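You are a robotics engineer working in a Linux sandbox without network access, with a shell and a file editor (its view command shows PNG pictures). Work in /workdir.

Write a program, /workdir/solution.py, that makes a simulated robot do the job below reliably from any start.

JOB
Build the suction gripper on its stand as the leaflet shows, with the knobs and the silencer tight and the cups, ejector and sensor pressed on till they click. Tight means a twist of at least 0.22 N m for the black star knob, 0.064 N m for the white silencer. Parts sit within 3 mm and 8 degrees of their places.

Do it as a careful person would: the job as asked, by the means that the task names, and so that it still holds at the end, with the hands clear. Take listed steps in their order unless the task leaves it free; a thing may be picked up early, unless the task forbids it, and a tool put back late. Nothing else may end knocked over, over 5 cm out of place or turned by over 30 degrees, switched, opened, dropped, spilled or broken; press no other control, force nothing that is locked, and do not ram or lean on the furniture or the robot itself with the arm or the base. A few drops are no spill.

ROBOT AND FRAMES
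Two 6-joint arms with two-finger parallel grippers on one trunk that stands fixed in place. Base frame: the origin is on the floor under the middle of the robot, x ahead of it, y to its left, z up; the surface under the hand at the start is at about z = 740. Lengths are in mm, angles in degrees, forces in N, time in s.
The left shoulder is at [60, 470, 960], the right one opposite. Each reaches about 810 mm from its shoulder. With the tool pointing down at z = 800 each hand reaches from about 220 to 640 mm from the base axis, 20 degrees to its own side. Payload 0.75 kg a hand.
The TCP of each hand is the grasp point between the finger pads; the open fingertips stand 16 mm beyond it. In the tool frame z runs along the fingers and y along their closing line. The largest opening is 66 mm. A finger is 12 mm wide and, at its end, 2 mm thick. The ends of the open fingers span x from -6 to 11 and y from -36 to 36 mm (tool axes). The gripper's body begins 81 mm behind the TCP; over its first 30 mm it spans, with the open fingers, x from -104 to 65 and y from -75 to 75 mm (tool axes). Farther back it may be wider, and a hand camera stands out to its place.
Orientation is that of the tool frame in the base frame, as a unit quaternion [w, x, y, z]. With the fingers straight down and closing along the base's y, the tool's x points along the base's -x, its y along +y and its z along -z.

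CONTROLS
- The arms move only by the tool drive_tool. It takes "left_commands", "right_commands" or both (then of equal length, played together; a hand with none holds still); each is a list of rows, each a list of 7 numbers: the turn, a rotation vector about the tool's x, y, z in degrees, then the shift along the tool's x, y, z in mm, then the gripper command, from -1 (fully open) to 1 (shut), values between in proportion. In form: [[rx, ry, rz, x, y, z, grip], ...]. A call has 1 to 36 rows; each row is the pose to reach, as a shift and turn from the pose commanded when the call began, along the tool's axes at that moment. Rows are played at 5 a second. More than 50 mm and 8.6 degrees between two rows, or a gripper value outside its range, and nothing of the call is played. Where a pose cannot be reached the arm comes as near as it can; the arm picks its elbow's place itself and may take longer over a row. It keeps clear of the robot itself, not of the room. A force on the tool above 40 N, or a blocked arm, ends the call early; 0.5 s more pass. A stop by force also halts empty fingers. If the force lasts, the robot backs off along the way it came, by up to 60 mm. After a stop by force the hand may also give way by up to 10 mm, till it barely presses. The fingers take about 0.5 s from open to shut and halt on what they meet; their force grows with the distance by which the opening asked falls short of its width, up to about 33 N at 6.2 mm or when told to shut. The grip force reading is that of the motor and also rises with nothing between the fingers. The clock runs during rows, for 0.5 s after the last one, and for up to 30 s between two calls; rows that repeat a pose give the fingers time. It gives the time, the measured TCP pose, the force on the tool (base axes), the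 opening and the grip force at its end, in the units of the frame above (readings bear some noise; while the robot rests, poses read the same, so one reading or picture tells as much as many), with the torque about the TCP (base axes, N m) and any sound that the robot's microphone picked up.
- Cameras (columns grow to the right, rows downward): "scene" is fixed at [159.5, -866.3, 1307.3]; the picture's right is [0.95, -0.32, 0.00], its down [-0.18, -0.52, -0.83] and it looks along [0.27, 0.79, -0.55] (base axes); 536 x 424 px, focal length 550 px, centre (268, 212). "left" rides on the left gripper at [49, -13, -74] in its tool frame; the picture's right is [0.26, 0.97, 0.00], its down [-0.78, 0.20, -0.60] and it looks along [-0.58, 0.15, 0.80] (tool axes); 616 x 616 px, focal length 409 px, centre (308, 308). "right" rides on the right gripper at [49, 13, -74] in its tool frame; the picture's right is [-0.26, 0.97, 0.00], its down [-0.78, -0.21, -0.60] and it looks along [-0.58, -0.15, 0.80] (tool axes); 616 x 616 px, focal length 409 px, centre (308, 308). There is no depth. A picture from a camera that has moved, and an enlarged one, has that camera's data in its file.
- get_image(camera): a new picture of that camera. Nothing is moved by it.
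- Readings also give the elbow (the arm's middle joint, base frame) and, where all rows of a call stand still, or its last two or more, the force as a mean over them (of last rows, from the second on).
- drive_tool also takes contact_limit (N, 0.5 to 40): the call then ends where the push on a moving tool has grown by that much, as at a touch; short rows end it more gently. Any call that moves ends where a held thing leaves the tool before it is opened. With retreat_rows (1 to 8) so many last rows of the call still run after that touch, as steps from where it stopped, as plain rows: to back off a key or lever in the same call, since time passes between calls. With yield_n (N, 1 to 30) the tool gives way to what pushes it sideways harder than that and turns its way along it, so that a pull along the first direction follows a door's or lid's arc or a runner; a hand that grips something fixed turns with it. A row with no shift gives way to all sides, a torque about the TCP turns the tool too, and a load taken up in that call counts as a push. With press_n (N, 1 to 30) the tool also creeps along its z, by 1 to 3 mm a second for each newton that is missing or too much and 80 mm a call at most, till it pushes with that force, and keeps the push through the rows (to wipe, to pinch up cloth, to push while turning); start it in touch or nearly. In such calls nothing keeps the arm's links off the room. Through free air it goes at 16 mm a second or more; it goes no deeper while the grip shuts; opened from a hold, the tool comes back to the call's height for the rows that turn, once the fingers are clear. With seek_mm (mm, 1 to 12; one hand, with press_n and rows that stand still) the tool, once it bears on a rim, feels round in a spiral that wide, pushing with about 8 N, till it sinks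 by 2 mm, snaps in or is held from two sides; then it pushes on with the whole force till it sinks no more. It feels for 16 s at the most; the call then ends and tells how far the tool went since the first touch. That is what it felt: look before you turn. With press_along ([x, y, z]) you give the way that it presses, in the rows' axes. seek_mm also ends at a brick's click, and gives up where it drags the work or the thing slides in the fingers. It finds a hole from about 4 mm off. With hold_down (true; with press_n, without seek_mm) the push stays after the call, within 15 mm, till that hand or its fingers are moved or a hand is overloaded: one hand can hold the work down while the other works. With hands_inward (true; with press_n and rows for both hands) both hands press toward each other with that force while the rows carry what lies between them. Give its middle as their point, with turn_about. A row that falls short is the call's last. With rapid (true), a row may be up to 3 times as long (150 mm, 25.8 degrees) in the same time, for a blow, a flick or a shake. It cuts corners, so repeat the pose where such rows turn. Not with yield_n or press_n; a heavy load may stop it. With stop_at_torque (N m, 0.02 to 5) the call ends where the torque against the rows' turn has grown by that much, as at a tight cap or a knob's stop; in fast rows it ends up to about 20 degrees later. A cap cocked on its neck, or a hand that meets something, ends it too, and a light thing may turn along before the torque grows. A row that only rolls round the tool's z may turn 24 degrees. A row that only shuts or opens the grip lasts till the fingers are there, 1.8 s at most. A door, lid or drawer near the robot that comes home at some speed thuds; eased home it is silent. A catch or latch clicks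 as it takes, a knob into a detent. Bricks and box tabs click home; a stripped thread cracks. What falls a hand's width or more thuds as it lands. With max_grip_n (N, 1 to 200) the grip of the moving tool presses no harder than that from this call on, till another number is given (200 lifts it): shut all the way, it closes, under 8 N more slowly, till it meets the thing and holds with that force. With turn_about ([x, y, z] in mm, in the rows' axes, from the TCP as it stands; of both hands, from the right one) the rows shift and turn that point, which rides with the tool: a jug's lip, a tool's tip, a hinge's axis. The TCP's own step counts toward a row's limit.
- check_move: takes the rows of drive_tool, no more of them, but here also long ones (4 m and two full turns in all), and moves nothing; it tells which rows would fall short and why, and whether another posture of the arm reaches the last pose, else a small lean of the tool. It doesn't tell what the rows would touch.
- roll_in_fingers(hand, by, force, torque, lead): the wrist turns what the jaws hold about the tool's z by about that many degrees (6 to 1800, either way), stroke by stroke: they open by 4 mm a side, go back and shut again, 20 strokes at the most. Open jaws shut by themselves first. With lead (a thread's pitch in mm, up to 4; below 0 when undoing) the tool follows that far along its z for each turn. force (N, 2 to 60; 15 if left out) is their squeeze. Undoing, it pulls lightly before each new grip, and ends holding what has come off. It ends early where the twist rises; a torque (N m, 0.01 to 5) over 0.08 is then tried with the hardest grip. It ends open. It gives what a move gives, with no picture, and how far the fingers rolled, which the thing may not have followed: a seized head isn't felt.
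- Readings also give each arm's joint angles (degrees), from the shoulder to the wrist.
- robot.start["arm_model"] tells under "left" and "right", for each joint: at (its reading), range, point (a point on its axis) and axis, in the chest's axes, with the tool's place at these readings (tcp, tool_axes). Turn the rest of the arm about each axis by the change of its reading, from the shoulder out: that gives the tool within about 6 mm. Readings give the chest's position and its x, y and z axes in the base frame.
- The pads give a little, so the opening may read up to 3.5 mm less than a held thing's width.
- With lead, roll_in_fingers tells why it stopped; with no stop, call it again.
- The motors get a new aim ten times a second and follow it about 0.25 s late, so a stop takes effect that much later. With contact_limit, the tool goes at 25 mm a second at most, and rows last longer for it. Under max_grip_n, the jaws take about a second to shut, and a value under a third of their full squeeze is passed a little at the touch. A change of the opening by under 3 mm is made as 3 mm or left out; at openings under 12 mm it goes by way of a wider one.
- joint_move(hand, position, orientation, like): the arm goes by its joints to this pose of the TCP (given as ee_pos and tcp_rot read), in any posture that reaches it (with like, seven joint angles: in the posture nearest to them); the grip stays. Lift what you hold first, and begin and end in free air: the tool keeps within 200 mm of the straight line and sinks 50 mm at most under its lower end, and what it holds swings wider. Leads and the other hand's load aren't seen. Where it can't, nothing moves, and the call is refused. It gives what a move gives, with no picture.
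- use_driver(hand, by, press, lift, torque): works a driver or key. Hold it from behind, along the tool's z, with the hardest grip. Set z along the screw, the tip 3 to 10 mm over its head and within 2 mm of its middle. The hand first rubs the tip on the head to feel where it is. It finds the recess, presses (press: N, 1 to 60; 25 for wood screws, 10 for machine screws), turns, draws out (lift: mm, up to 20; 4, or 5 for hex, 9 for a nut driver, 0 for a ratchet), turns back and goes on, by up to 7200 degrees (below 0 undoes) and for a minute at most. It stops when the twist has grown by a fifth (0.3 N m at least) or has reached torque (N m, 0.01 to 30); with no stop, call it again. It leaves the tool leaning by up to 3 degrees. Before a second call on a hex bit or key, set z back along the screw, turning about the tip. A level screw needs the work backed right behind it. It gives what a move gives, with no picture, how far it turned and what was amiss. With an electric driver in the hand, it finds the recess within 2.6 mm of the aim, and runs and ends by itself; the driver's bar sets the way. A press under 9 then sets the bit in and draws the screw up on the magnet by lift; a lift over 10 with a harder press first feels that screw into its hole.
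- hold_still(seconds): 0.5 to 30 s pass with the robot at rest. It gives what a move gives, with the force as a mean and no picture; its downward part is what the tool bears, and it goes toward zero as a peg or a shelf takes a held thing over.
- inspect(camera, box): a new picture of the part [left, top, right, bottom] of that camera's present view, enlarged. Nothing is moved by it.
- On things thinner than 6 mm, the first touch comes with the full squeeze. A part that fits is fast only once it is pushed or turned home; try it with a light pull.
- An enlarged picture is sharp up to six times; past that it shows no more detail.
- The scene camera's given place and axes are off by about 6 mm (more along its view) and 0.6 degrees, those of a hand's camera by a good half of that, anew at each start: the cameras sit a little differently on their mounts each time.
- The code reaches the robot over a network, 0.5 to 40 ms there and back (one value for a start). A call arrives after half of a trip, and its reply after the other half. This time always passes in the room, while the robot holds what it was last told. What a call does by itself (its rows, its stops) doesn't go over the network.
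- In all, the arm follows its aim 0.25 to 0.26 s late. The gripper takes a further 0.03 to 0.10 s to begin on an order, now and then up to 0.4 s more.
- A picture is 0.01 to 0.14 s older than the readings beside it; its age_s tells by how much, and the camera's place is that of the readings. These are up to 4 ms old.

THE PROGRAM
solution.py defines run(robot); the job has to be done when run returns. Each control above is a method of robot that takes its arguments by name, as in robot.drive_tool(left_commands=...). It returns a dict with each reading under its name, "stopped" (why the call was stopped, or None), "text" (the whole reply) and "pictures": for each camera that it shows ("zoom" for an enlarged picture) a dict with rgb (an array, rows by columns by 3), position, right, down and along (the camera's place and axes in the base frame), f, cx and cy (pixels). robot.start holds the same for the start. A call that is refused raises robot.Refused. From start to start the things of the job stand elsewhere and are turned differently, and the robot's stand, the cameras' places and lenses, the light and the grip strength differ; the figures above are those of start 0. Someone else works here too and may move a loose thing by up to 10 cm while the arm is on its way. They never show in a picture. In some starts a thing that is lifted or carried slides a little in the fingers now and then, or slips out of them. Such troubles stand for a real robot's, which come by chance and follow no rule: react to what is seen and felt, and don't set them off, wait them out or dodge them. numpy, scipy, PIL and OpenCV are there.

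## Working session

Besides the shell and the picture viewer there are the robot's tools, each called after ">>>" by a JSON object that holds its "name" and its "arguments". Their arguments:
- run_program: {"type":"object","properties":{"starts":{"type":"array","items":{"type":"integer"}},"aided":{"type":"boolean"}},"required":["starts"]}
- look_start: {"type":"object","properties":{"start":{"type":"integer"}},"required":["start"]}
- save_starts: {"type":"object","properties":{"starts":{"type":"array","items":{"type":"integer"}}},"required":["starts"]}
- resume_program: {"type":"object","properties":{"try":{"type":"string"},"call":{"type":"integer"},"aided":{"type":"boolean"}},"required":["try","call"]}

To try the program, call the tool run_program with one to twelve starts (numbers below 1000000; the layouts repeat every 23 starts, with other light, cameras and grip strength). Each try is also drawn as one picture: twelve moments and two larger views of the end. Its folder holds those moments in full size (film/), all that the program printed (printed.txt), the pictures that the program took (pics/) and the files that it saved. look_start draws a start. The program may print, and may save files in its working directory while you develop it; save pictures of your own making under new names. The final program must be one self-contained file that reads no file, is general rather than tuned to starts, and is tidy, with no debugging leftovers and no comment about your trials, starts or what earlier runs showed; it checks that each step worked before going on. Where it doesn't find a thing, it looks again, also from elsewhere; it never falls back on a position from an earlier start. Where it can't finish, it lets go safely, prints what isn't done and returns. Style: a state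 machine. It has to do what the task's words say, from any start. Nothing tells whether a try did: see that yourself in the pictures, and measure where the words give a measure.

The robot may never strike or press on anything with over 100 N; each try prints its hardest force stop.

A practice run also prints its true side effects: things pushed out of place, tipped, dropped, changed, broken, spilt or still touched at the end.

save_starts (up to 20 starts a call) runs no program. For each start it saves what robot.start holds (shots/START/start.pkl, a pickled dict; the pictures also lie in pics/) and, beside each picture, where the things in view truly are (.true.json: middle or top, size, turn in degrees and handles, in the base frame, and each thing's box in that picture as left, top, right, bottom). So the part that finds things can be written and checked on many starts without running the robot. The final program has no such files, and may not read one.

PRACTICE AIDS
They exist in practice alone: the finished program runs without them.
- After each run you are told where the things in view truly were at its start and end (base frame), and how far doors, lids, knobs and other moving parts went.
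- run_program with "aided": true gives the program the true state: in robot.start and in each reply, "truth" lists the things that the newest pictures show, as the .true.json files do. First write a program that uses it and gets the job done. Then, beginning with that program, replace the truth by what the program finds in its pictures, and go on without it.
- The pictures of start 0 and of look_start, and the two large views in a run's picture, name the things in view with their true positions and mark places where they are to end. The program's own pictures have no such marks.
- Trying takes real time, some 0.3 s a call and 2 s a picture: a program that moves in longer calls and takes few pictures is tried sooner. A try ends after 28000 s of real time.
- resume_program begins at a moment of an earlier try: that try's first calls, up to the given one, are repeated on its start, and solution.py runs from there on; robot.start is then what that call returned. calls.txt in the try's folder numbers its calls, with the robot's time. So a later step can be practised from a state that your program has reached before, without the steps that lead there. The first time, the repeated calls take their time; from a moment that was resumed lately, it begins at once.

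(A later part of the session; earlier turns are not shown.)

```bash
cd /workdir/dev; cat p2_vision.py p3_kin.py
```

```text
# ---------------------------------------------------------------- edges in pictures

# Look of each material: red against green, yellow against blue, brightness.
LOOKS = {
    "table": (-0.04, 0.0, 0.0), "metal": (0.0, -0.02, 0.0), "steel": (0.0, 0.0, 0.0),
    "cream": (0.0, 0.17, 0.0), "brass": (0.25, 0.75, 0.0), "yellow": (0.2, 0.75, 0.0),
    "red": (1.2, 0.5, 0.0), "blue": (-0.45, -0.85, 0.0), "navy": (-0.05, -0.6, 0.0), "green": (-0.6, 0.1, 0.0),
    "grey": (0.0, -0.11, 0.0), "white": (0.0, 0.0, 0.15), "black": (0.0, 0.0, -0.4), "unknown": (0.0, 0.0, 0.0),
}


def edge_strength(change, contrast):
    """How much a change of look across an edge (0 to 1) speaks for an edge with the expected contrast."""
    expected = (change * contrast).sum(-1) / np.maximum((contrast ** 2).sum(-1), 0.02)
    return np.maximum(np.tanh(expected / 0.3), 0.6 * np.tanh(norm(change, axis=-1) / 0.05) * (expected > -0.1))


class View:
    """A picture with its optics; points are given in the camera's frame."""

    def __init__(self, picture, gains=(1.0, 1.0, 1.0)):
        self.rgb = picture["rgb"]
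        self.f = float(picture["f"])
        self.centre = np.array([picture["cx"], picture["cy"]]) - 0.5
        self.read = pose(picture["position"], nearest_rotation([picture[k] for k in ("right", "down", "along")]))
        self.size = np.array(self.rgb.shape[1::-1])
        self.balance(gains)

    def balance(self, gains):
        self.colour = cv2.GaussianBlur(self.rgb.astype(np.float32), (0, 0), 0.7) * np.float32(gains)
        red, green, blue = cv2.split(self.colour)
        self.light = (red + green + blue) / 3
        level = self.light + 18
        self.looks = cv2.merge([(red - green) / level, ((red + green) / 2 - blue) / level, 0.3 * np.log(level)])

    def project(self, points):
        points = np.asarray(points, float)
        return self.centre + self.f * points[..., :2] / np.maximum(points[..., 2:], 1.0)

    def rays(self, pixels):
        pixels = np.asarray(pixels, float)
        return np.concatenate([(pixels - self.centre) / self.f, np.ones(pixels.shape[:-1] + (1,))], axis=-1)

    def inside(self, pixels, margin=0.0):
        return np.all((pixels >= margin) & (pixels <= self.size - 1 - margin), axis=-1)

    def sample(self, image, pixels):
        pixels = np.float32(pixels)
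        return cv2.remap(image, pixels[..., 0], pixels[..., 1], cv2.INTER_LINEAR, borderMode=cv2.BORDER_REPLICATE)

    def strips(self, image, pixels, normals, offsets):
        """The image along each normal, averaged over a strip three pixels wide."""
        lines = pixels[:, None] + offsets[None, :, None] * normals[:, None]
        tangents = (normals[:, ::-1] * (1, -1))[:, None]
        return sum(self.sample(image, lines + side * tangents) for side in (-1, 0, 1)) / 3

    def cast(self, bodies, pixels):
        """Index of the first solid behind each pixel (-1 for none), counted through the (solids, pose) bodies."""
        rays = self.rays(pixels)
        depth, hit, index = np.full(len(rays), np.inf), np.full(len(rays), -1), -1
        for solids, place in bodies:
            eye, local = inv(place)[:3, 3], rays @ place[:3, :3]
            for solid in solids:
                index += 1
                corners = apply(place, solid.corners)
                if corners[:, 2].max() < 2:
                    continue
                near = np.arange(len(rays))
                if corners[:, 2].min() > 2:
                    outline = self.project(corners)
                    near = np.flatnonzero(np.all((pixels >= outline.min(0)) & (pixels <= outline.max(0)), axis=1))
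                if not len(near):
                    continue
                slope = local[near] @ solid.planes[:, :3].T
                crossing = -(solid.planes[:, :3] @ eye + solid.planes[:, 3]) / np.where(slope == 0, 1e-12, slope)
                enter = np.where(slope < 0, crossing, 0).max(1)
                leave = np.where(slope >= 0, crossing, np.inf).min(1)
                first = (enter < leave) & (enter < depth[near])
                depth[near[first]], hit[near[first]] = enter[first], index
        return hit

    def outline(self, bodies, spacing=5.0):
        """Visible outline points of the first body: place in that body, normal in the picture, expected contrast."""
        solids, place = bodies[0]
        points, normals, owners, sources = [], [], [], []
        for index, solid in enumerate(solids):
            corners = apply(place, solid.corners)
            pixels = self.project(corners)
            outside = np.any(pixels.max(0) < 0) or np.any(pixels.min(0) > self.size)
            if outside or corners[:, 2].min() < 15 or solid.material == "unknown":
                continue
            start = cv2.convexHull(np.float32(pixels), returnPoints=False).ravel()
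            end = np.roll(start, -1)
            sides = pixels[end] - pixels[start]
            reached = np.r_[0, np.cumsum(norm(sides, axis=1))]
            count = max(8, int(reached[-1] / spacing))
            along = (np.arange(count) + 0.5) * reached[-1] / count
            side = np.searchsorted(reached, along) - 1
            share = ((along - reached[side]) / (reached[side + 1] - reached[side]))[:, None]
            points.append(solid.corners[start[side]] * (1 - share) + solid.corners[end[side]] * share)
            normals.append(unit(sides[side][:, ::-1] * (1, -1)))
            owners.append(np.full(count, index))
            sources.append(np.c_[np.full(count, index), start[side], end[side], share])
        if not points:
            return np.zeros((0, 3)), np.zeros((0, 2)), np.zeros((0, 3))
        points, normals, owners, sources = map(np.concatenate, (points, normals, owners, sources))
        pixels = self.project(apply(place, points))
        keep = self.inside(pixels, 4)
        points, normals, owners, pixels, sources = (a[keep] for a in (points, normals, owners, pixels, sources))
        offsets = (-0.6, -1.8, 0.6, 2.5)
        hits = self.cast(bodies, np.vstack([pixels + d * normals for d in offsets])).reshape(len(offsets), -1)
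        names = np.array([s.material for group, _ in bodies for s in group] + ["table"])
        looks = np.array([LOOKS[name] for name in names])
        contrast = looks[hits[0]] - looks[hits[2]]
        keep = (hits[0] == owners) & (names[hits[0]] == names[hits[1]]) & (names[hits[2]] == names[hits[3]])
        inner, outer = names[hits[0]], names[hits[2]]
        keep &= ((norm(contrast, axis=1) > 0.09) | (inner == "steel")) & (inner != outer) & (outer != "unknown")
        self.sources = sources[keep]
        return points[keep], normals[keep], contrast[keep]

    def edges(self, pixels, normals, contrast, reach):
        """Offset along each normal to the likeliest edge, and how clear that edge is."""
        offsets = np.arange(-reach - 1.5, reach + 1.51, 0.5)
        looks = self.strips(self.looks, pixels, normals, offsets)
        strength = edge_strength(looks[:, :-4] - looks[:, 4:], contrast[:, None])
        peaks = (strength[:, 1:-1] >= strength[:, :-2]) & (strength[:, 1:-1] >= strength[:, 2:])
        strength, offsets = strength[:, 1:-1] * peaks, offsets[3:-3]
        best, rows = (strength * (1 - 0.4 * (offsets / reach) ** 2)).argmax(1), np.arange(len(pixels))
        clarity, found = np.clip((strength[rows, best] - 0.15) / 0.5, 0, 1), offsets[best]
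        # Plain colours mix evenly across an edge, so they place it without bias.
        colours = self.strips(self.colour, pixels + found[:, None] * normals, normals, np.arange(-2.5, 2.51, 0.5))
        profile = np.einsum("ijk,ik->ij", colours, unit(colours[:, 1] - colours[:, -2]))
        drop = profile[:, :-2] - profile[:, 2:]
        best = drop[:, 1:-1].argmax(1) + 1
        before, top, after = drop[rows, best - 1], drop[rows, best], drop[rows, best + 1]
        fine = np.clip(0.5 * (before - after) / np.minimum(before - 2 * top + after, -1e-6), -0.5, 0.5)
        return found + 0.5 * (best - 4 + fine), clarity

    def slide(self, bodies, reach):
        """Moves the first body across the line of sight, by up to reach pixels, to where its outline fits best."""
        place = bodies[0][1]
        points, normals, contrast = self.outline(bodies, 4.0)
        if len(points) < 8:
            return place, 0.0
        points, normals, contrast = (a[::len(points) // 120 + 1] for a in (points, normals, contrast))
        seen = apply(place, points)
        steps = np.arange(-(reach // 1.5), reach // 1.5 + 1) * 1.5
        moves = np.stack(np.meshgrid(steps, steps), axis=-1).reshape(-1, 2)
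        pixels, across = self.project(seen)[:, None] + moves, 1.3 * normals[:, None]
        change = self.sample(self.looks, pixels - across) - self.sample(self.looks, pixels + across)
        merit = edge_strength(change, contrast[:, None]).mean(0) * (1 - 0.1 * (norm(moves, axis=1) / reach) ** 2)
        best = merit.argmax()
        return shift(*moves[best] * seen[:, 2].mean() / self.f) @ place, float(merit[best])


class Fit:
    """Pose of a body in the camera's frame, refined from a guess by the edges of its outline.

    spread is the guess's uncertainty about and along the axes of the frame `axes` (given in the body).
    """

    def __init__(self, view, solids, guess, spread, others=(), reaches=(6, 3, 2), axes=np.eye(4), start=None, spacing=4.0):
        prior = np.diag(1 / np.square(np.asarray(spread, float)))
        self.place, self.information = guess if start is None else start, prior
        self.count, self.support, self.error = 0, 0.0, np.inf
        for reach in reaches:
            points, normals, contrast = view.outline([(solids, self.place), *others], spacing)
            self.expected = len(points)
            if len(points) < 8:
                return
            pixels = view.project(apply(self.place, points))
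            offsets, clarity = view.edges(pixels, normals, contrast, reach)
            targets = (pixels * normals).sum(1) + offsets
            local = apply(inv(axes), points)
            for scale in np.geomspace(max(reach / 2, 0.6), max(reach / 6, 0.6), 5):
                frame = self.place @ axes
                seen = apply(frame, local)
                miss = targets - (view.project(seen) * normals).sum(1)
                slope = np.c_[normals, -(normals * seen[:, :2]).sum(1) / seen[:, 2]] * view.f / seen[:, 2:]
                slope = slope @ frame[:3, :3]
                slope = np.c_[np.radians(np.cross(local, slope)), slope]
                weight = 0.6 * clarity / (1 + (miss / scale) ** 2) ** 2 / (1 + scale ** 2)
                self.information = prior + (slope.T * weight) @ slope
                pull = prior @ step_vector(inv(guess @ axes) @ frame)
                change = np.linalg.solve(self.information, slope.T @ (weight * miss) - pull)
                self.place = frame @ step(change) @ inv(axes)
        good = (clarity > 0.3) & (abs(miss) < 1.3)
        weight = np.where(norm(contrast, axis=1) > 0.09, 1.0, np.where(good, 0.5, 0.1))  # bare steel may not show at all
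        self.count, self.support = int(good.sum()), float(np.average(good, weights=weight))
        self.error = float(np.sqrt(np.mean(miss[good] ** 2))) if good.any() else np.inf
        self.marks = points, normals, targets, good

    @property
    def spread(self):
        return np.sqrt(np.diag(np.linalg.inv(self.information)))


def track(view, solids, guess, spread, others, axes=np.eye(4), reach=8.0, variants=(np.eye(4),)):
    """The best fit of a body within reach (in mm) of a guess, or of variants of it given in the frame `axes`."""
    fits = []
    for variant in variants:
        start = guess @ axes @ variant @ inv(axes)
        slid, _ = view.slide([(solids, start), *others], reach * view.f / (guess @ axes)[2, 3])
        for begin in (slid, start) if variant is variants[0] else (slid,):
            fits.append(Fit(view, solids, guess, spread, others, (9, 5, 3, 2), axes, begin))
            if fits[-1].support > 0.88 and len(variants) == 1:
                return fits[-1]
    return max(fits, key=lambda fit: fit.support - 0.2 * min(fit.error, 2))


def on_its_hole(view, place):
    """A cross arm's pose, moved along the line of sight to its far end until its hole lies where the red is palest."""
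    spots = np.array(list(itertools.product(np.arange(-3.5, 3.6, 0.15), np.arange(-1.5, 1.6, 0.15), [BAR - 0.5])))
    circle = np.array([turn(angle * EZ)[:, 0] for angle in range(0, 360, 10)])
    red, green, blue = cv2.split(view.colour + 5)
    inner, outer = (view.sample(np.log(red / (green + blue)), view.project(apply(place, spots[:, None] + radius * circle)))
                    for radius in (4.3, 5.1))
    merits = np.tanh((outer - inner) / 0.25).mean(1)
    hole, sight = apply(place, [(0, 0, BAR - 0.5), spots[merits.argmax()]])
    end = max(apply(place, [(PIN_X, 0, BAR), (-PIN_X, 0, BAR)]), key=norm)
    share = np.linalg.lstsq(np.c_[sight, end], hole, rcond=None)[0][0]
    return shift(*share * sight - hole) @ place if merits.max() > 0.5 else place


def shows_spring(view, place):
    """Whether there is green where a spring should be, and hardly any beside it; a coil has too few edges to go by."""
    green = (view.looks[..., 0] < -0.16) & (view.looks[..., 1] > -0.1)
    on, near = (green[view.hidden([(SHAPES["spring"], place)], margin)] for margin in (5, 40))
    return on.sum() > max(0.15 * on.size, 0.8 * near.sum())


# ---------------------------------------------------------------- arm kinematics

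JOINTS = [0, 1, 3, 4, 5, 6]  # the moving ones among the seven that are read


def turns(axis, angles):
    """Rotation matrices about one coordinate axis (0, 1 or 2) for an array of angles."""
    angles = np.radians(angles)
    i, j = (axis + 1) % 3, (axis + 2) % 3
    result = np.zeros(np.shape(angles) + (3, 3))
    result[..., axis, axis] = 1
    result[..., i, i] = result[..., j, j] = np.cos(angles)
    result[..., j, i], result[..., i, j] = np.sin(angles), -np.sin(angles)
    return result


class Chain:
    """Closed-form kinematics of one arm: waist, shoulder, elbow and a spherical wrist. Works on arrays of poses."""

    def __init__(self, model, chest):
        home, self.limits, axes, points = (np.array(model[key], float)[JOINTS] for key in ("at", "range", "axis", "point"))
        self.shoulder = points[1] + chest
        tool = pose(np.array(model["tcp"]) + chest, nearest_rotation(model["tool_axes"]))
        upper, fore = points[2] - points[1], points[4] - points[2]
        self.upper, self.fore = norm(upper), norm(fore)
        self.wrist = apply(inv(tool), points[4] + chest)
        waist = heading(points[4] - points[1])
        plane = turns(2, waist)
        self.signs = np.sign((axes * [EZ, plane[:, 1], plane[:, 1], fore, plane[:, 1], tool[:3, 2]]).sum(1))
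        first, second = (-heading((link @ plane)[::2]) for link in (upper, fore))
        self.zero = np.r_[waist, first, second - first, self.signs[3:] * home[3:]] - self.signs * home
        self.flange = np.eye(3)
        self.flange = self.forward(home)[:3, :3].T @ tool[:3, :3]

    def links(self, joints):
        """Places of the elbow and the wrist, and the forearm's axes."""
        angles = self.zero + self.signs * joints
        plane = turns(2, angles[..., 0])
        forearm = plane @ turns(1, angles[..., 1] + angles[..., 2])
        elbow = self.shoulder + self.upper * (plane @ turns(1, angles[..., 1]))[..., 0]
        return elbow, elbow + self.fore * forearm[..., 0], forearm

    def forward(self, joints):
        angles = self.zero + self.signs * joints
        _, wrist, forearm = self.links(joints)
        rotation = forearm @ turns(0, angles[..., 3]) @ turns(1, angles[..., 4]) @ turns(0, angles[..., 5]) @ self.flange
        result = np.zeros(wrist.shape[:-1] + (4, 4))
        result[..., :3, :3], result[..., :3, 3], result[..., 3, 3] = rotation, wrist - rotation @ self.wrist, 1
        return result

    def inverse(self, tools):
        """Joint angles with the elbow up and the wrist bent forward; NaN where a pose is out of reach."""
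        reach = tools[..., :3, 3] + tools[..., :3, :3] @ self.wrist - self.shoulder
        distance = norm(reach, axis=-1)
        waist = np.degrees(np.arctan2(reach[..., 1], reach[..., 0]))
        slope = -np.degrees(np.arcsin(reach[..., 2] / distance))
        cosines = [(a ** 2 + distance ** 2 - b ** 2) / (2 * a * distance)
                   for a, b in ((self.upper, self.fore), (self.fore, self.upper))]
        first, second = np.degrees(np.arccos(np.where(np.abs(cosines) <= 1, cosines, np.nan)))
        forearm = turns(2, waist) @ turns(1, slope + second)
        hand = np.swapaxes(forearm, -1, -2) @ tools[..., :3, :3] @ self.flange.T
        wrist = np.degrees([np.arctan2(hand[..., 1, 0], -hand[..., 2, 0]), np.arccos(np.clip(hand[..., 0, 0], -1, 1)),
                            np.arctan2(hand[..., 0, 1], hand[..., 0, 2])])
        return wrap((np.stack([waist, slope - first, first + second, *wrist], axis=-1) - self.zero) * self.signs)
```

```bash
cd /workdir/dev; cat p5_world.py p6_find.py
```

```text
# ---------------------------------------------------------------- what is where

CELL = 10.0  # the table is mapped in cells of this size
CELLS = np.stack(np.broadcast_arrays(np.arange(170, 800, CELL)[:, None], np.arange(-640, 690, CELL), TABLE), axis=-1)
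TABLE_END = 650.0  # the table reaches this far to either side of the stand, and a wall stands beyond its left end
TABLE_COLOUR = np.array([145.0, 152.0, 148.5])  # each camera is balanced to show the table like this


class Part:
    def __init__(self, kind, place):
        self.kind, self.place = kind, place

    @property
    def body(self):
        return SHAPES[self.kind], self.place

    @property
    def middle(self):
        return apply(self.place, (0, 0, HEIGHTS[self.kind] / 2))


class Obstacles:
    """Convex solids in the base frame, for clearance checks."""

    def __init__(self, bodies):
        corners = [apply(place, solid.corners) for solids, place in bodies for solid in solids]
        self.low, self.high = (np.array([pick(c, 0) for c in corners]).reshape(-1, 3) for pick in (np.min, np.max))
        self.planes = [solid.planes @ inv(place) for solids, place in bodies for solid in solids]

    def clearance(self, points, enough):
        """The least distance of the points from the solids, if that is less than enough."""
        gap = enough
        overlap = (self.high > points.min(0) - gap) & (self.low < points.max(0) + gap)
        for index in np.flatnonzero(overlap.all(1)):
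            near = points[points[:, 2] < self.high[index, 2] + gap]
            near = near[np.all((near > self.low[index] - gap) & (near < self.high[index] + gap), axis=1)]
            if len(near):
                gap = min(gap, (near @ self.planes[index][:, :3].T + self.planes[index][:, 3]).max(1).min())
        return gap


class World:
    """What is known of the stand, the leaflet, the table and the parts."""

    def __init__(self, bench):
        self.bench, self.stand, self.leaflet = bench, None, None
        self.loose, self.fitted = [], {}
        self.sights = []  # pictures of the stand with their fits
        self.seen, self.table = np.zeros((2, *CELLS.shape[:2]), bool)

    def furniture(self):
        things = [(STAND, self.stand), (LEAFLET, self.leaflet), (ARM_BENCH, self.bench)]
        return [thing for thing in things if thing[1] is not None] + [part.body for part in self.fitted.values()]

    def obstacles(self, without=(), seats=()):
        """All but some loose parts, and with the given seats filled."""
        return Obstacles(self.furniture() + [part.body for part in self.loose if part not in without]
                         + [(SHAPES[seat.kind], self.seat_pose(seat)) for seat in seats])

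    def seat_pose(self, seat):
        if seat.base in self.fitted:
            return self.fitted[seat.base].place @ seat.place
        return (self.seat_pose(SEATS[seat.base]) if seat.base else self.stand) @ seat.place

    def observe(self, view):
        """Brings the map of the table and the list of loose parts up to date; gives the parts in the picture."""
        finder = Finder(view, self)
        shown, pixels = self.cells_in(view)
        dark = cv2.morphologyEx(np.uint8(finder.looks[..., 2] < -0.15), cv2.MORPH_OPEN, np.ones((45, 45)))
        self.seen |= shown & (view.sample(dark, pixels) == 0)
        self.table |= shown & (view.sample(np.uint8(finder.bare & finder.near & ~finder.plate), pixels) > 0)
        unconfirmed, found = list(self.loose), []
        for part in finder.search():
            alike = [old for old in unconfirmed if old.kind == part.kind]
            old = min(alike, key=lambda old: norm(old.middle - part.middle), default=None)
            if old is None or norm(old.middle - part.middle) > (60 if part.kind == "arm" else 16):
                self.loose.append(part)
                old = part
            else:
                unconfirmed.remove(old)
                if part.doubt < max(1.2 * old.doubt, 330):
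                    vars(old).update(vars(part))
            found.append(old)
        for old in unconfirmed:
            if finder.is_gone(old) or any(norm(old.middle - part.middle) < 12 and part.doubt < old.doubt for part in found):
                self.loose.remove(old)
        return found

    def calibrate(self):
        """Finds the stand's place and the arms' joint offsets and camera mounts that explain all pictures of the stand."""
        arms = list(dict.fromkeys(view.arm for view, _ in self.sights))
        noise = np.diag(np.square([0.08, 0.08, 0.08, 0.4, 0.4, 0.4]))
        weights = [np.linalg.inv(np.linalg.cholesky(np.linalg.inv(fit.information) + noise)) for _, fit in self.sights]
        first, beam = self.stand, shift(z=BEAM)

        def errors(values):
            self.stand, priors = first @ pose((*values[:2], 0), turn(values[2] * EZ)), [values[:3] / 100]
            for arm, (offsets, change) in zip(arms, values[3:].reshape(-1, 2, 6)):
                tips = shift(*apply(inv(arm.seen_mount), TIP))
                arm.offsets, arm.mount = offsets, arm.seen_mount @ tips @ step(change) @ inv(tips)
                priors += [offsets / 3, change / (0.4, 0.4, 0.4, 0.1, 0.12, 0.8)]
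            misses = [weight @ step_vector(inv(view.camera @ fit.place @ beam) @ self.stand @ beam)
                      for (view, fit), weight in zip(self.sights, weights)]
            return np.concatenate(misses + priors)

        start = np.concatenate([np.zeros(3)] + [np.r_[arm.offsets, np.zeros(6)] for arm in arms])
        errors(least_squares(errors, start, loss="soft_l1", f_scale=2, xtol=1e-4).x)

    def find_leaflet(self, views):
        """Searches behind the stand for the outline of a sheet that is brighter and warmer than its surroundings."""
        width, rise = SHEET[0] / 2 * EY, unit(SHEET_RISE)
        shares = np.linspace(0.05, 0.95, 8)[:, None]
        rims = [(-width + 2 * shares * width, rise)] + [(side * width + shares * SHEET_RISE, -side * EY) for side in (1, -1)]
        inner, outer = (np.vstack([rim + side * 7 * inward for rim, inward in rims]) for side in (1, -1))
        feet = np.array([(x, y, 0) for x in np.arange(160, 400, 6.0) for y in np.arange(-180, 181, 6.0)])
        yaws = np.arange(-16, 17, 2.0)
        merit = np.zeros((len(yaws), len(feet)))
        for view in views:
            paper = cv2.GaussianBlur(view.looks @ np.float32([1.5, 0.5, 1]), (0, 0), 1.0)
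            paper[view.hidden(view.bodies([(STAND, self.stand)]), 4)] = np.nan
            paper[[0, -1]] = paper[:, [0, -1]] = np.nan
            for row, yaw in zip(merit, yaws):
                inside, outside = (view.sample(paper, view.pixels(apply(self.stand, feet[:, None] + apply(spin(z=yaw), rim))))
                                   for rim in (inner, outer))
                row += np.nansum(np.tanh((inside - outside) / 0.1), axis=1)
        best, foot = np.unravel_index(merit.argmax(), merit.shape)
        self.leaflet = self.stand @ pose(feet[foot], turn(yaws[best] * EZ))

    def off_plate(self, points):
        """How far points lie outside the edge of the stand's plate, seen from above."""
        return (abs(apply(inv(self.stand), points)[..., :2]) - (90, 180)).max(-1)

    def in_range(self, points, margin=0.0):
        """Whether points lie in the region round the stand that is searched for parts."""
        return np.all(abs(apply(inv(self.stand), points)[..., :2] - (110, 0)) < np.add((310, TABLE_END), margin), axis=-1)

    def wanted(self):
        """The cells where parts can lie in sight: not under the stand, nor behind the leaflet."""
        beside = (self.off_plate(CELLS) > 10) & self.in_range(CELLS, -15)
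        on_leaflet = apply(inv(self.leaflet), CELLS)
        behind = (on_leaflet[..., 0] > -15) & (abs(on_leaflet[..., 1]) < SHEET[0] / 2 + 15 + 0.4 * on_leaflet[..., 0])
        return beside & ~behind

    def cells_in(self, view):
        """Which cells of the table a picture shows well, and their pixels."""
        pixels = view.pixels(CELLS)
        sight = view.camera[:3, 3] - CELLS
        shown = view.inside(pixels, 16) & (norm(sight, axis=-1) < np.minimum(640, 1.7 * sight[..., 2]))
        hidden = view.hidden(view.bodies(), 16) | view.hidden(view.bodies(self.furniture()), 4)
        return shown & (view.sample(np.uint8(hidden), pixels) == 0), pixels

    def balance(self, views):
        """Sets one camera's colour gains by the table beside the stand."""
        beside = np.all(abs(apply(inv(self.stand), CELLS)[..., :2] - (40, 0)) < (160, 400), axis=-1)
        colours = []
        for view in views:
            shown, pixels = self.cells_in(view)
            colours.append(view.sample(view.rgb, pixels)[shown & beside])
        views[0].arm.gains = TABLE_COLOUR / np.median(np.vstack(colours), axis=0)
        for view in views:
            view.balance(view.arm.gains)


def find_mount(views):
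    """The place of a hand's camera in the tool frame, from the open fingers that all its pictures share."""
    view, shared = copy.copy(views[0]), np.percentile([each.rgb for each in views], 70, axis=0)
    guess, tips = inv(view.arm.given_mount), finger_tips(OPEN, "black")

    def refine(start, reaches):
        return Fit(view, tips, guess, [0.35, 0.35, 0.35, 4, 4, 4], [(finger_roots(OPEN), start)], reaches, start=start)

    view.rgb = np.clip(shared, *np.outer((0.45, 0.7), np.median(shared, axis=(0, 1))))
    view.balance(view.arm.gains)
    fits = [refine(refine(shift(*move) @ guess, (24, 14, 8)).place, (4, 2)) for move in itertools.product((-7, 0, 7), repeat=3)]
    view.rgb = shared
    view.balance(view.arm.gains)
    return inv(refine(max(fits, key=lambda fit: fit.support - 0.2 * fit.error).place, (3, 2, 2)).place)


def find_stand(view):
    """Searches a picture for the black ring and frame on the beam and fits the whole stand there."""
    size, half = 1.5, 50
    grid = np.stack(np.broadcast_arrays(np.arange(150, 700, size), np.arange(-480, 480, size)[:, None], TABLE + BEAM + 4), -1)
    light = view.sample(view.light, view.pixels(grid))
    around = cv2.morphologyEx(light, cv2.MORPH_CLOSE, np.ones((11, 11)))
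    lines = cv2.GaussianBlur((around - light) / (around + 30), (0, 0), 1.5)
    window = (2 * half + 1,) * 2
    level = np.sqrt(np.maximum(cv2.blur(lines ** 2, window) - cv2.blur(lines, window) ** 2, 0) + 4e-4)[half:-half, half:-half]
    marks = [(x, FRAME_Y + y, 0) for x, y in ((13, 30), (-13, 30), (-13, -30), (13, -30))] + [(0, RING_Y, 0)]
    found = []
    for yaw in range(0, 360, 5):
        *frame, ring = np.int32(np.round(apply(spin(z=yaw), marks)[:, :2] / size + half))
        pattern = cv2.circle(cv2.polylines(np.zeros(window, np.float32), [np.array(frame)], True, 1.0, 2), tuple(ring), 8, 1.0, 3)
        pattern = cv2.GaussianBlur(pattern, (0, 0), 1.5)
        _, score, _, (column, row) = cv2.minMaxLoc(cv2.matchTemplate(lines, pattern, cv2.TM_CCOEFF) / level / pattern.std())
        found.append((score, yaw, *grid[row + half, column + half, :2]))
    _, yaw, x, y = max(found)
    guess = inv(view.camera) @ pose((x, y, TABLE), turn(yaw * EZ))
    fit = Fit(view, STAND, guess, [5, 5, 5, 5, 5, 20], view.bodies(), (12, 9, 6, 4, 3, 2), shift(z=BEAM))
    return fit if fit.support > 0.6 and fit.count > 120 else None


# ---------------------------------------------------------------- finding the loose parts

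# The materials that give the parts away, in the order of the search, with the least area of a patch in mm^2.
CLUES = {"red": (600, ["arm"]), "blue": (200, ["cup"]), "grey": (300, ["ejector"]), "black": (60, ["knob", "silencer"]),
         "brass": (40, ["sensor", "collar"]), "green": (50, ["spring"])}
LYING = ("sensor", "silencer", "ejector")  # these are more likely to lie than to stand


def background(view, mask):
    """The look of a plain surface that fills most of a mask, spread smoothly over the picture."""
    small, mask = (cv2.resize(np.float32(image), None, fx=1 / 8, fy=1 / 8, interpolation=cv2.INTER_AREA)
                   for image in (view.looks, mask))
    ground = np.median(small[mask >= min(0.99, mask.max())], axis=0)
    for width, tolerance in ((10, (0.06, 0.07, 0.12)), (6, (0.025, 0.03, 0.05))):
        weight = np.float32((mask > 0.99) & np.all(abs(small - ground) < tolerance, axis=-1))[..., None]
        total = cv2.GaussianBlur(small * weight, (0, 0), width) + 1e-3 * ground
        ground = total / (cv2.GaussianBlur(weight, (0, 0), width)[..., None] + 1e-3)
    return cv2.resize(ground, tuple(view.size))


def material_scores(looks):
    """For each material, how much each pixel looks like it (1) or not (-1), given its difference from the ground."""
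    def ramp(values, low, high):
        return np.clip(2 * (values - low) / (high - low) - 1, -1, 1)

    red, yellow, light = cv2.split(looks)
    plain = ramp(np.hypot(red, yellow), 0.26, 0.16)
    rules = {
        "red": [ramp(red - yellow, 0.05, 0.35), ramp(red, 0.25, 0.55)],
        "blue": [ramp(yellow, -0.3, -0.55), ramp(red, -0.1, -0.25)],
        "navy": [ramp(yellow, -0.08, -0.25), ramp(red, -0.35, -0.2)],
        "green": [ramp(red, -0.02, -0.11), ramp(yellow, -0.12, -0.02)],
        "brass": [ramp(yellow, 0.14, 0.32), ramp(yellow - red, -0.1, 0.1), ramp(red, -0.05, 0.05)],
        "black": [ramp(light, -0.1, -0.2), plain],
        "white": [ramp(red + 0.6 * light, 0.0, 0.04), plain],
        "steel": [ramp(red + 0.3 * yellow + 0.15 * abs(light), 0.012, 0.04), plain, ramp(light, -0.4, -0.3)],
        "grey": [ramp(0.4 * np.minimum(red, 0.03) - yellow, 0.02, 0.06), plain, ramp(light, -0.3, -0.2)],
    }
    scores = {material: np.minimum.reduce(terms) for material, terms in rules.items()}
    glare = np.minimum.reduce([ramp(light, 0.03, 0.07), ramp(yellow + red, 0.04, 0.1), np.full_like(light, 0.6)])
    shade = np.minimum.reduce([ramp(light, -0.04, -0.1), ramp(red - yellow, 0.0, 0.03), plain, np.full_like(light, 0.3)])
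    return dict(scores, yellow=scores["brass"], brass=np.maximum(scores["brass"], glare),
                unknown=np.maximum(scores["brass"], 0.5),
                grey=np.maximum(scores["grey"], shade),
                green=cv2.morphologyEx(scores["green"], cv2.MORPH_CLOSE, np.ones((7, 7))))


def level_frame(part):
    """A level frame at a part's middle, given in the part."""
    return inv(part.place) @ pose(part.middle)


class Finder:
    """Searches a hand's picture for the parts that rest on the table or on the stand's plate."""

    def __init__(self, view, world):
        self.view, self.world = view, world
        load = [] if view.arm.load is None else [(SHAPES[view.arm.load.kind], view.tool @ view.arm.load.place)]
        self.things = view.bodies(world.furniture() + load)
        fingers, (_, stand), *rest = self.things
        self.free = ~view.hidden([fingers, (STAND[1:], stand), *rest], 3)
        self.plate = view.hidden([(STAND[:1], stand)], 0)
        grid = np.stack(np.meshgrid(*map(np.arange, view.size)), axis=-1)
        self.near = world.in_range(view.on_level(grid, TABLE + 10), 15)
        self.looks = view.looks - background(view, self.free & self.near & ~self.plate)
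        self.looks[self.plate] = (view.looks - background(view, self.free & self.plate))[self.plate]
        self.bare = np.all(abs(self.looks) < (0.03, 0.04, 0.13), axis=-1) & self.free
        self.scores = {material: score * self.free for material, score in material_scores(self.looks).items()}

    def compare(self, kind, places, reach):
        """Shifts each candidate place to where the picture shows its materials best; gives the best of them all."""
        view, solids = self.view, SHAPES[kind]
        materials = list(dict.fromkeys(solid.material for solid in solids))
        middles = np.array([apply(place, (0, 0, HEIGHTS[kind] / 2)) for place in places])
        to_camera = inv(view.camera)
        centre, depth = view.pixels(middles.mean(0)), apply(to_camera, middles.mean(0))[2]
        zoom = min(1.0, (0.5 if kind == "arm" else 1.0) * depth / view.f)
        outlines = [[(view.project(apply(to_camera @ place, solid.corners)) - centre) * zoom for solid in solids]
                    for place in places]
        half = int(min(200, max(abs(points).max() for outline in outlines for points in outline))) + 2
        border = int(reach * view.f / depth * zoom) + 1
        warp, size = np.c_[np.eye(2) * zoom, half + border - centre * zoom], (2 * (half + border) + 1,) * 2
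        scores = cv2.warpAffine(cv2.merge([self.scores[material] for material in materials]), warp, size)
        best = (-np.inf,)
        for place, middle, outline in zip(places, middles, outlines):
            sketch = np.zeros((2 * half + 1, 2 * half + 1, len(materials)), np.float32)
            centres = np.array([apply(place, solid.corners.mean(0)) for solid in solids])
            for index in np.argsort(centres[:, 2] - 0.1 * apply(to_camera, centres)[:, 2]):
                colour = [float(material == solids[index].material) for material in materials]
                cv2.fillConvexPoly(sketch, cv2.convexHull(np.int32((outline[index] + half) * 16)), colour, shift=4)
            _, merit, _, corner = cv2.minMaxLoc(cv2.matchTemplate(scores, sketch, cv2.TM_CCORR))
            if merit > best[0]:
                best = merit, sketch.sum(2), corner, place, middle
        merit, sketch, (left, top), place, middle = best
        free = cv2.warpAffine(np.float32(self.free), warp, size)[top:top + len(sketch), left:left + len(sketch)]
        moved = view.on_level(view.pixels(middle) + (np.array([left, top]) - border) / zoom, middle[2])
        part, shown = Part(kind, shift(*moved - middle) @ place), (free * sketch).sum()
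        part.merit, part.match, part.shown = merit / zoom ** 2, merit / max(shown, 1.0), shown / max(sketch.sum(), 1.0)
        return part

    def explain(self, kind, clue, pixel):
        """The resting pose of a kind of part that best explains a patch of its telling material."""
        marks = [solid.corners.mean(0) for solid in SHAPES[kind] if solid.material.replace("yellow", "brass") == clue]
        floors = [TABLE] + [TABLE + PLATE] * bool(self.world.off_plate(self.view.on_level(pixel, TABLE + PLATE + 6)) < 0)
        options = []
        for floor, (index, rest) in itertools.product(floors, enumerate(RESTS[kind])):
            period = dict(PERIODS, knob=60).get(kind, 1) if abs(rest[2, 2]) > 0.9 else 180 if kind in REVERSIBLE else 360
            places = []
            for yaw in range(0, period, 6 if kind == "arm" else 15):
                mark = apply(spin(z=yaw) @ rest, np.mean(marks, axis=0))
                places.append(shift(*self.view.on_level(pixel, floor + mark[2]) - mark) @ spin(z=yaw) @ rest)
            part = self.compare(kind, places, 50 if kind == "arm" else 10)
            if (self.world.off_plate(part.middle) < 0) == (floor > TABLE) and self.world.in_range(part.middle):
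                part.rest = index
                options.append(part)
        return options

    def refine(self, part):
        """Fits a part's outline to the edges in the picture, and rates how well they bear it out."""
        view = self.view
        rocking = 6.0 if part.rest and part.kind in ("arm", "knob", "cup") else 0.4
        guess = inv(view.camera) @ part.place
        reach = np.clip(2.5 * view.f / guess[2, 3], 4, 12) * (2 if part.kind == "arm" else 1)
        fit = Fit(view, SHAPES[part.kind], guess, [rocking, rocking, 10, 6, 6, 1.5], self.things,
                  (reach, reach * 0.6, 3, 2), level_frame(part), spacing=3.0)
        part.place, part.support = view.camera @ fit.place, fit.support
        sight = view.camera[:3, 3] - part.middle
        part.doubt = norm(sight) ** 2 / sight[2] / (part.shown * max(fit.support, 0.1))
        return fit.support - 0.3 * min(fit.error, 2)

    def identify(self, clue, pixel):
        """The part that a patch of a telling material belongs to, if any."""
        options = [part for kind in CLUES[clue][1] for part in self.explain(kind, clue, pixel)]
        most = max([part.merit for part in options], default=0)
        rated = []
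        for part in options:
            usual = part.rest == (part.kind in LYING)
            whole = part.shown > (0.45 if usual and part.kind == "arm" else 0.7 if usual else 0.85)
            if part.merit > (0.4 if usual else 0.6) * most and part.match > 0.2:
                rating = self.refine(part) + 0.6 * part.merit / most + usual * min(part.doubt, 600) / 1500
                rated.append((rating, len(rated), part if whole and part.support > 0.45 else None))
        return max(rated)[2] if rated else None

    def is_gone(self, part):
        """Whether the picture shows the bare ground where a part was."""
        sight = self.view.camera[:3, 3] - part.middle
        if norm(sight) > min(640, 1.8 * sight[2]) or not self.view.inside(self.view.pixels(part.middle), 10):
            return False
        covered = self.view.hidden(self.view.bodies([part.body])[1:], 0)
        empty = self.bare & (abs(self.looks[..., 2]) < 0.06)
        return empty[covered].sum() > 0.8 * max(covered.sum(), 1) and self.compare(part.kind, [part.place], 7).match < 0

    def search(self):
        view, found, taken = self.view, [], np.zeros_like(self.free)
        for clue, (least, _) in CLUES.items():
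            patches = cv2.morphologyEx(np.uint8((self.scores[clue] > 0.35) & self.near), cv2.MORPH_CLOSE, np.ones((5, 5)))
            for _ in range(2):
                _, labels, stats, centres = cv2.connectedComponentsWithStats(patches & ~taken)
                for label in 1 + np.argsort(-stats[1:, 4])[:12]:
                    sight = view.camera[:3, 3] - view.on_level(centres[label], TABLE + 10)
                    area = stats[label, 4] * (norm(sight) / view.f) ** 2
                    plausible = norm(sight) < min(700, 1.9 * sight[2]) and least < area < 3000 + 20 * least
                    part = self.identify(clue, centres[label]) if plausible else None
                    if part:
                        covered = view.hidden(view.bodies([part.body])[1:], 3)
                        around = (cv2.dilate(np.uint8(covered), np.ones((21, 21))) > covered) & self.free & ~taken
                    if part and self.bare[around].sum() > 0.45 * around.sum():
                        found.append(part)
                        taken |= covered
                        for score in self.scores.values():
                            score[covered] = np.minimum(score[covered], 0)
                    else:
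                        patches[labels == label] = 0
        return found
```

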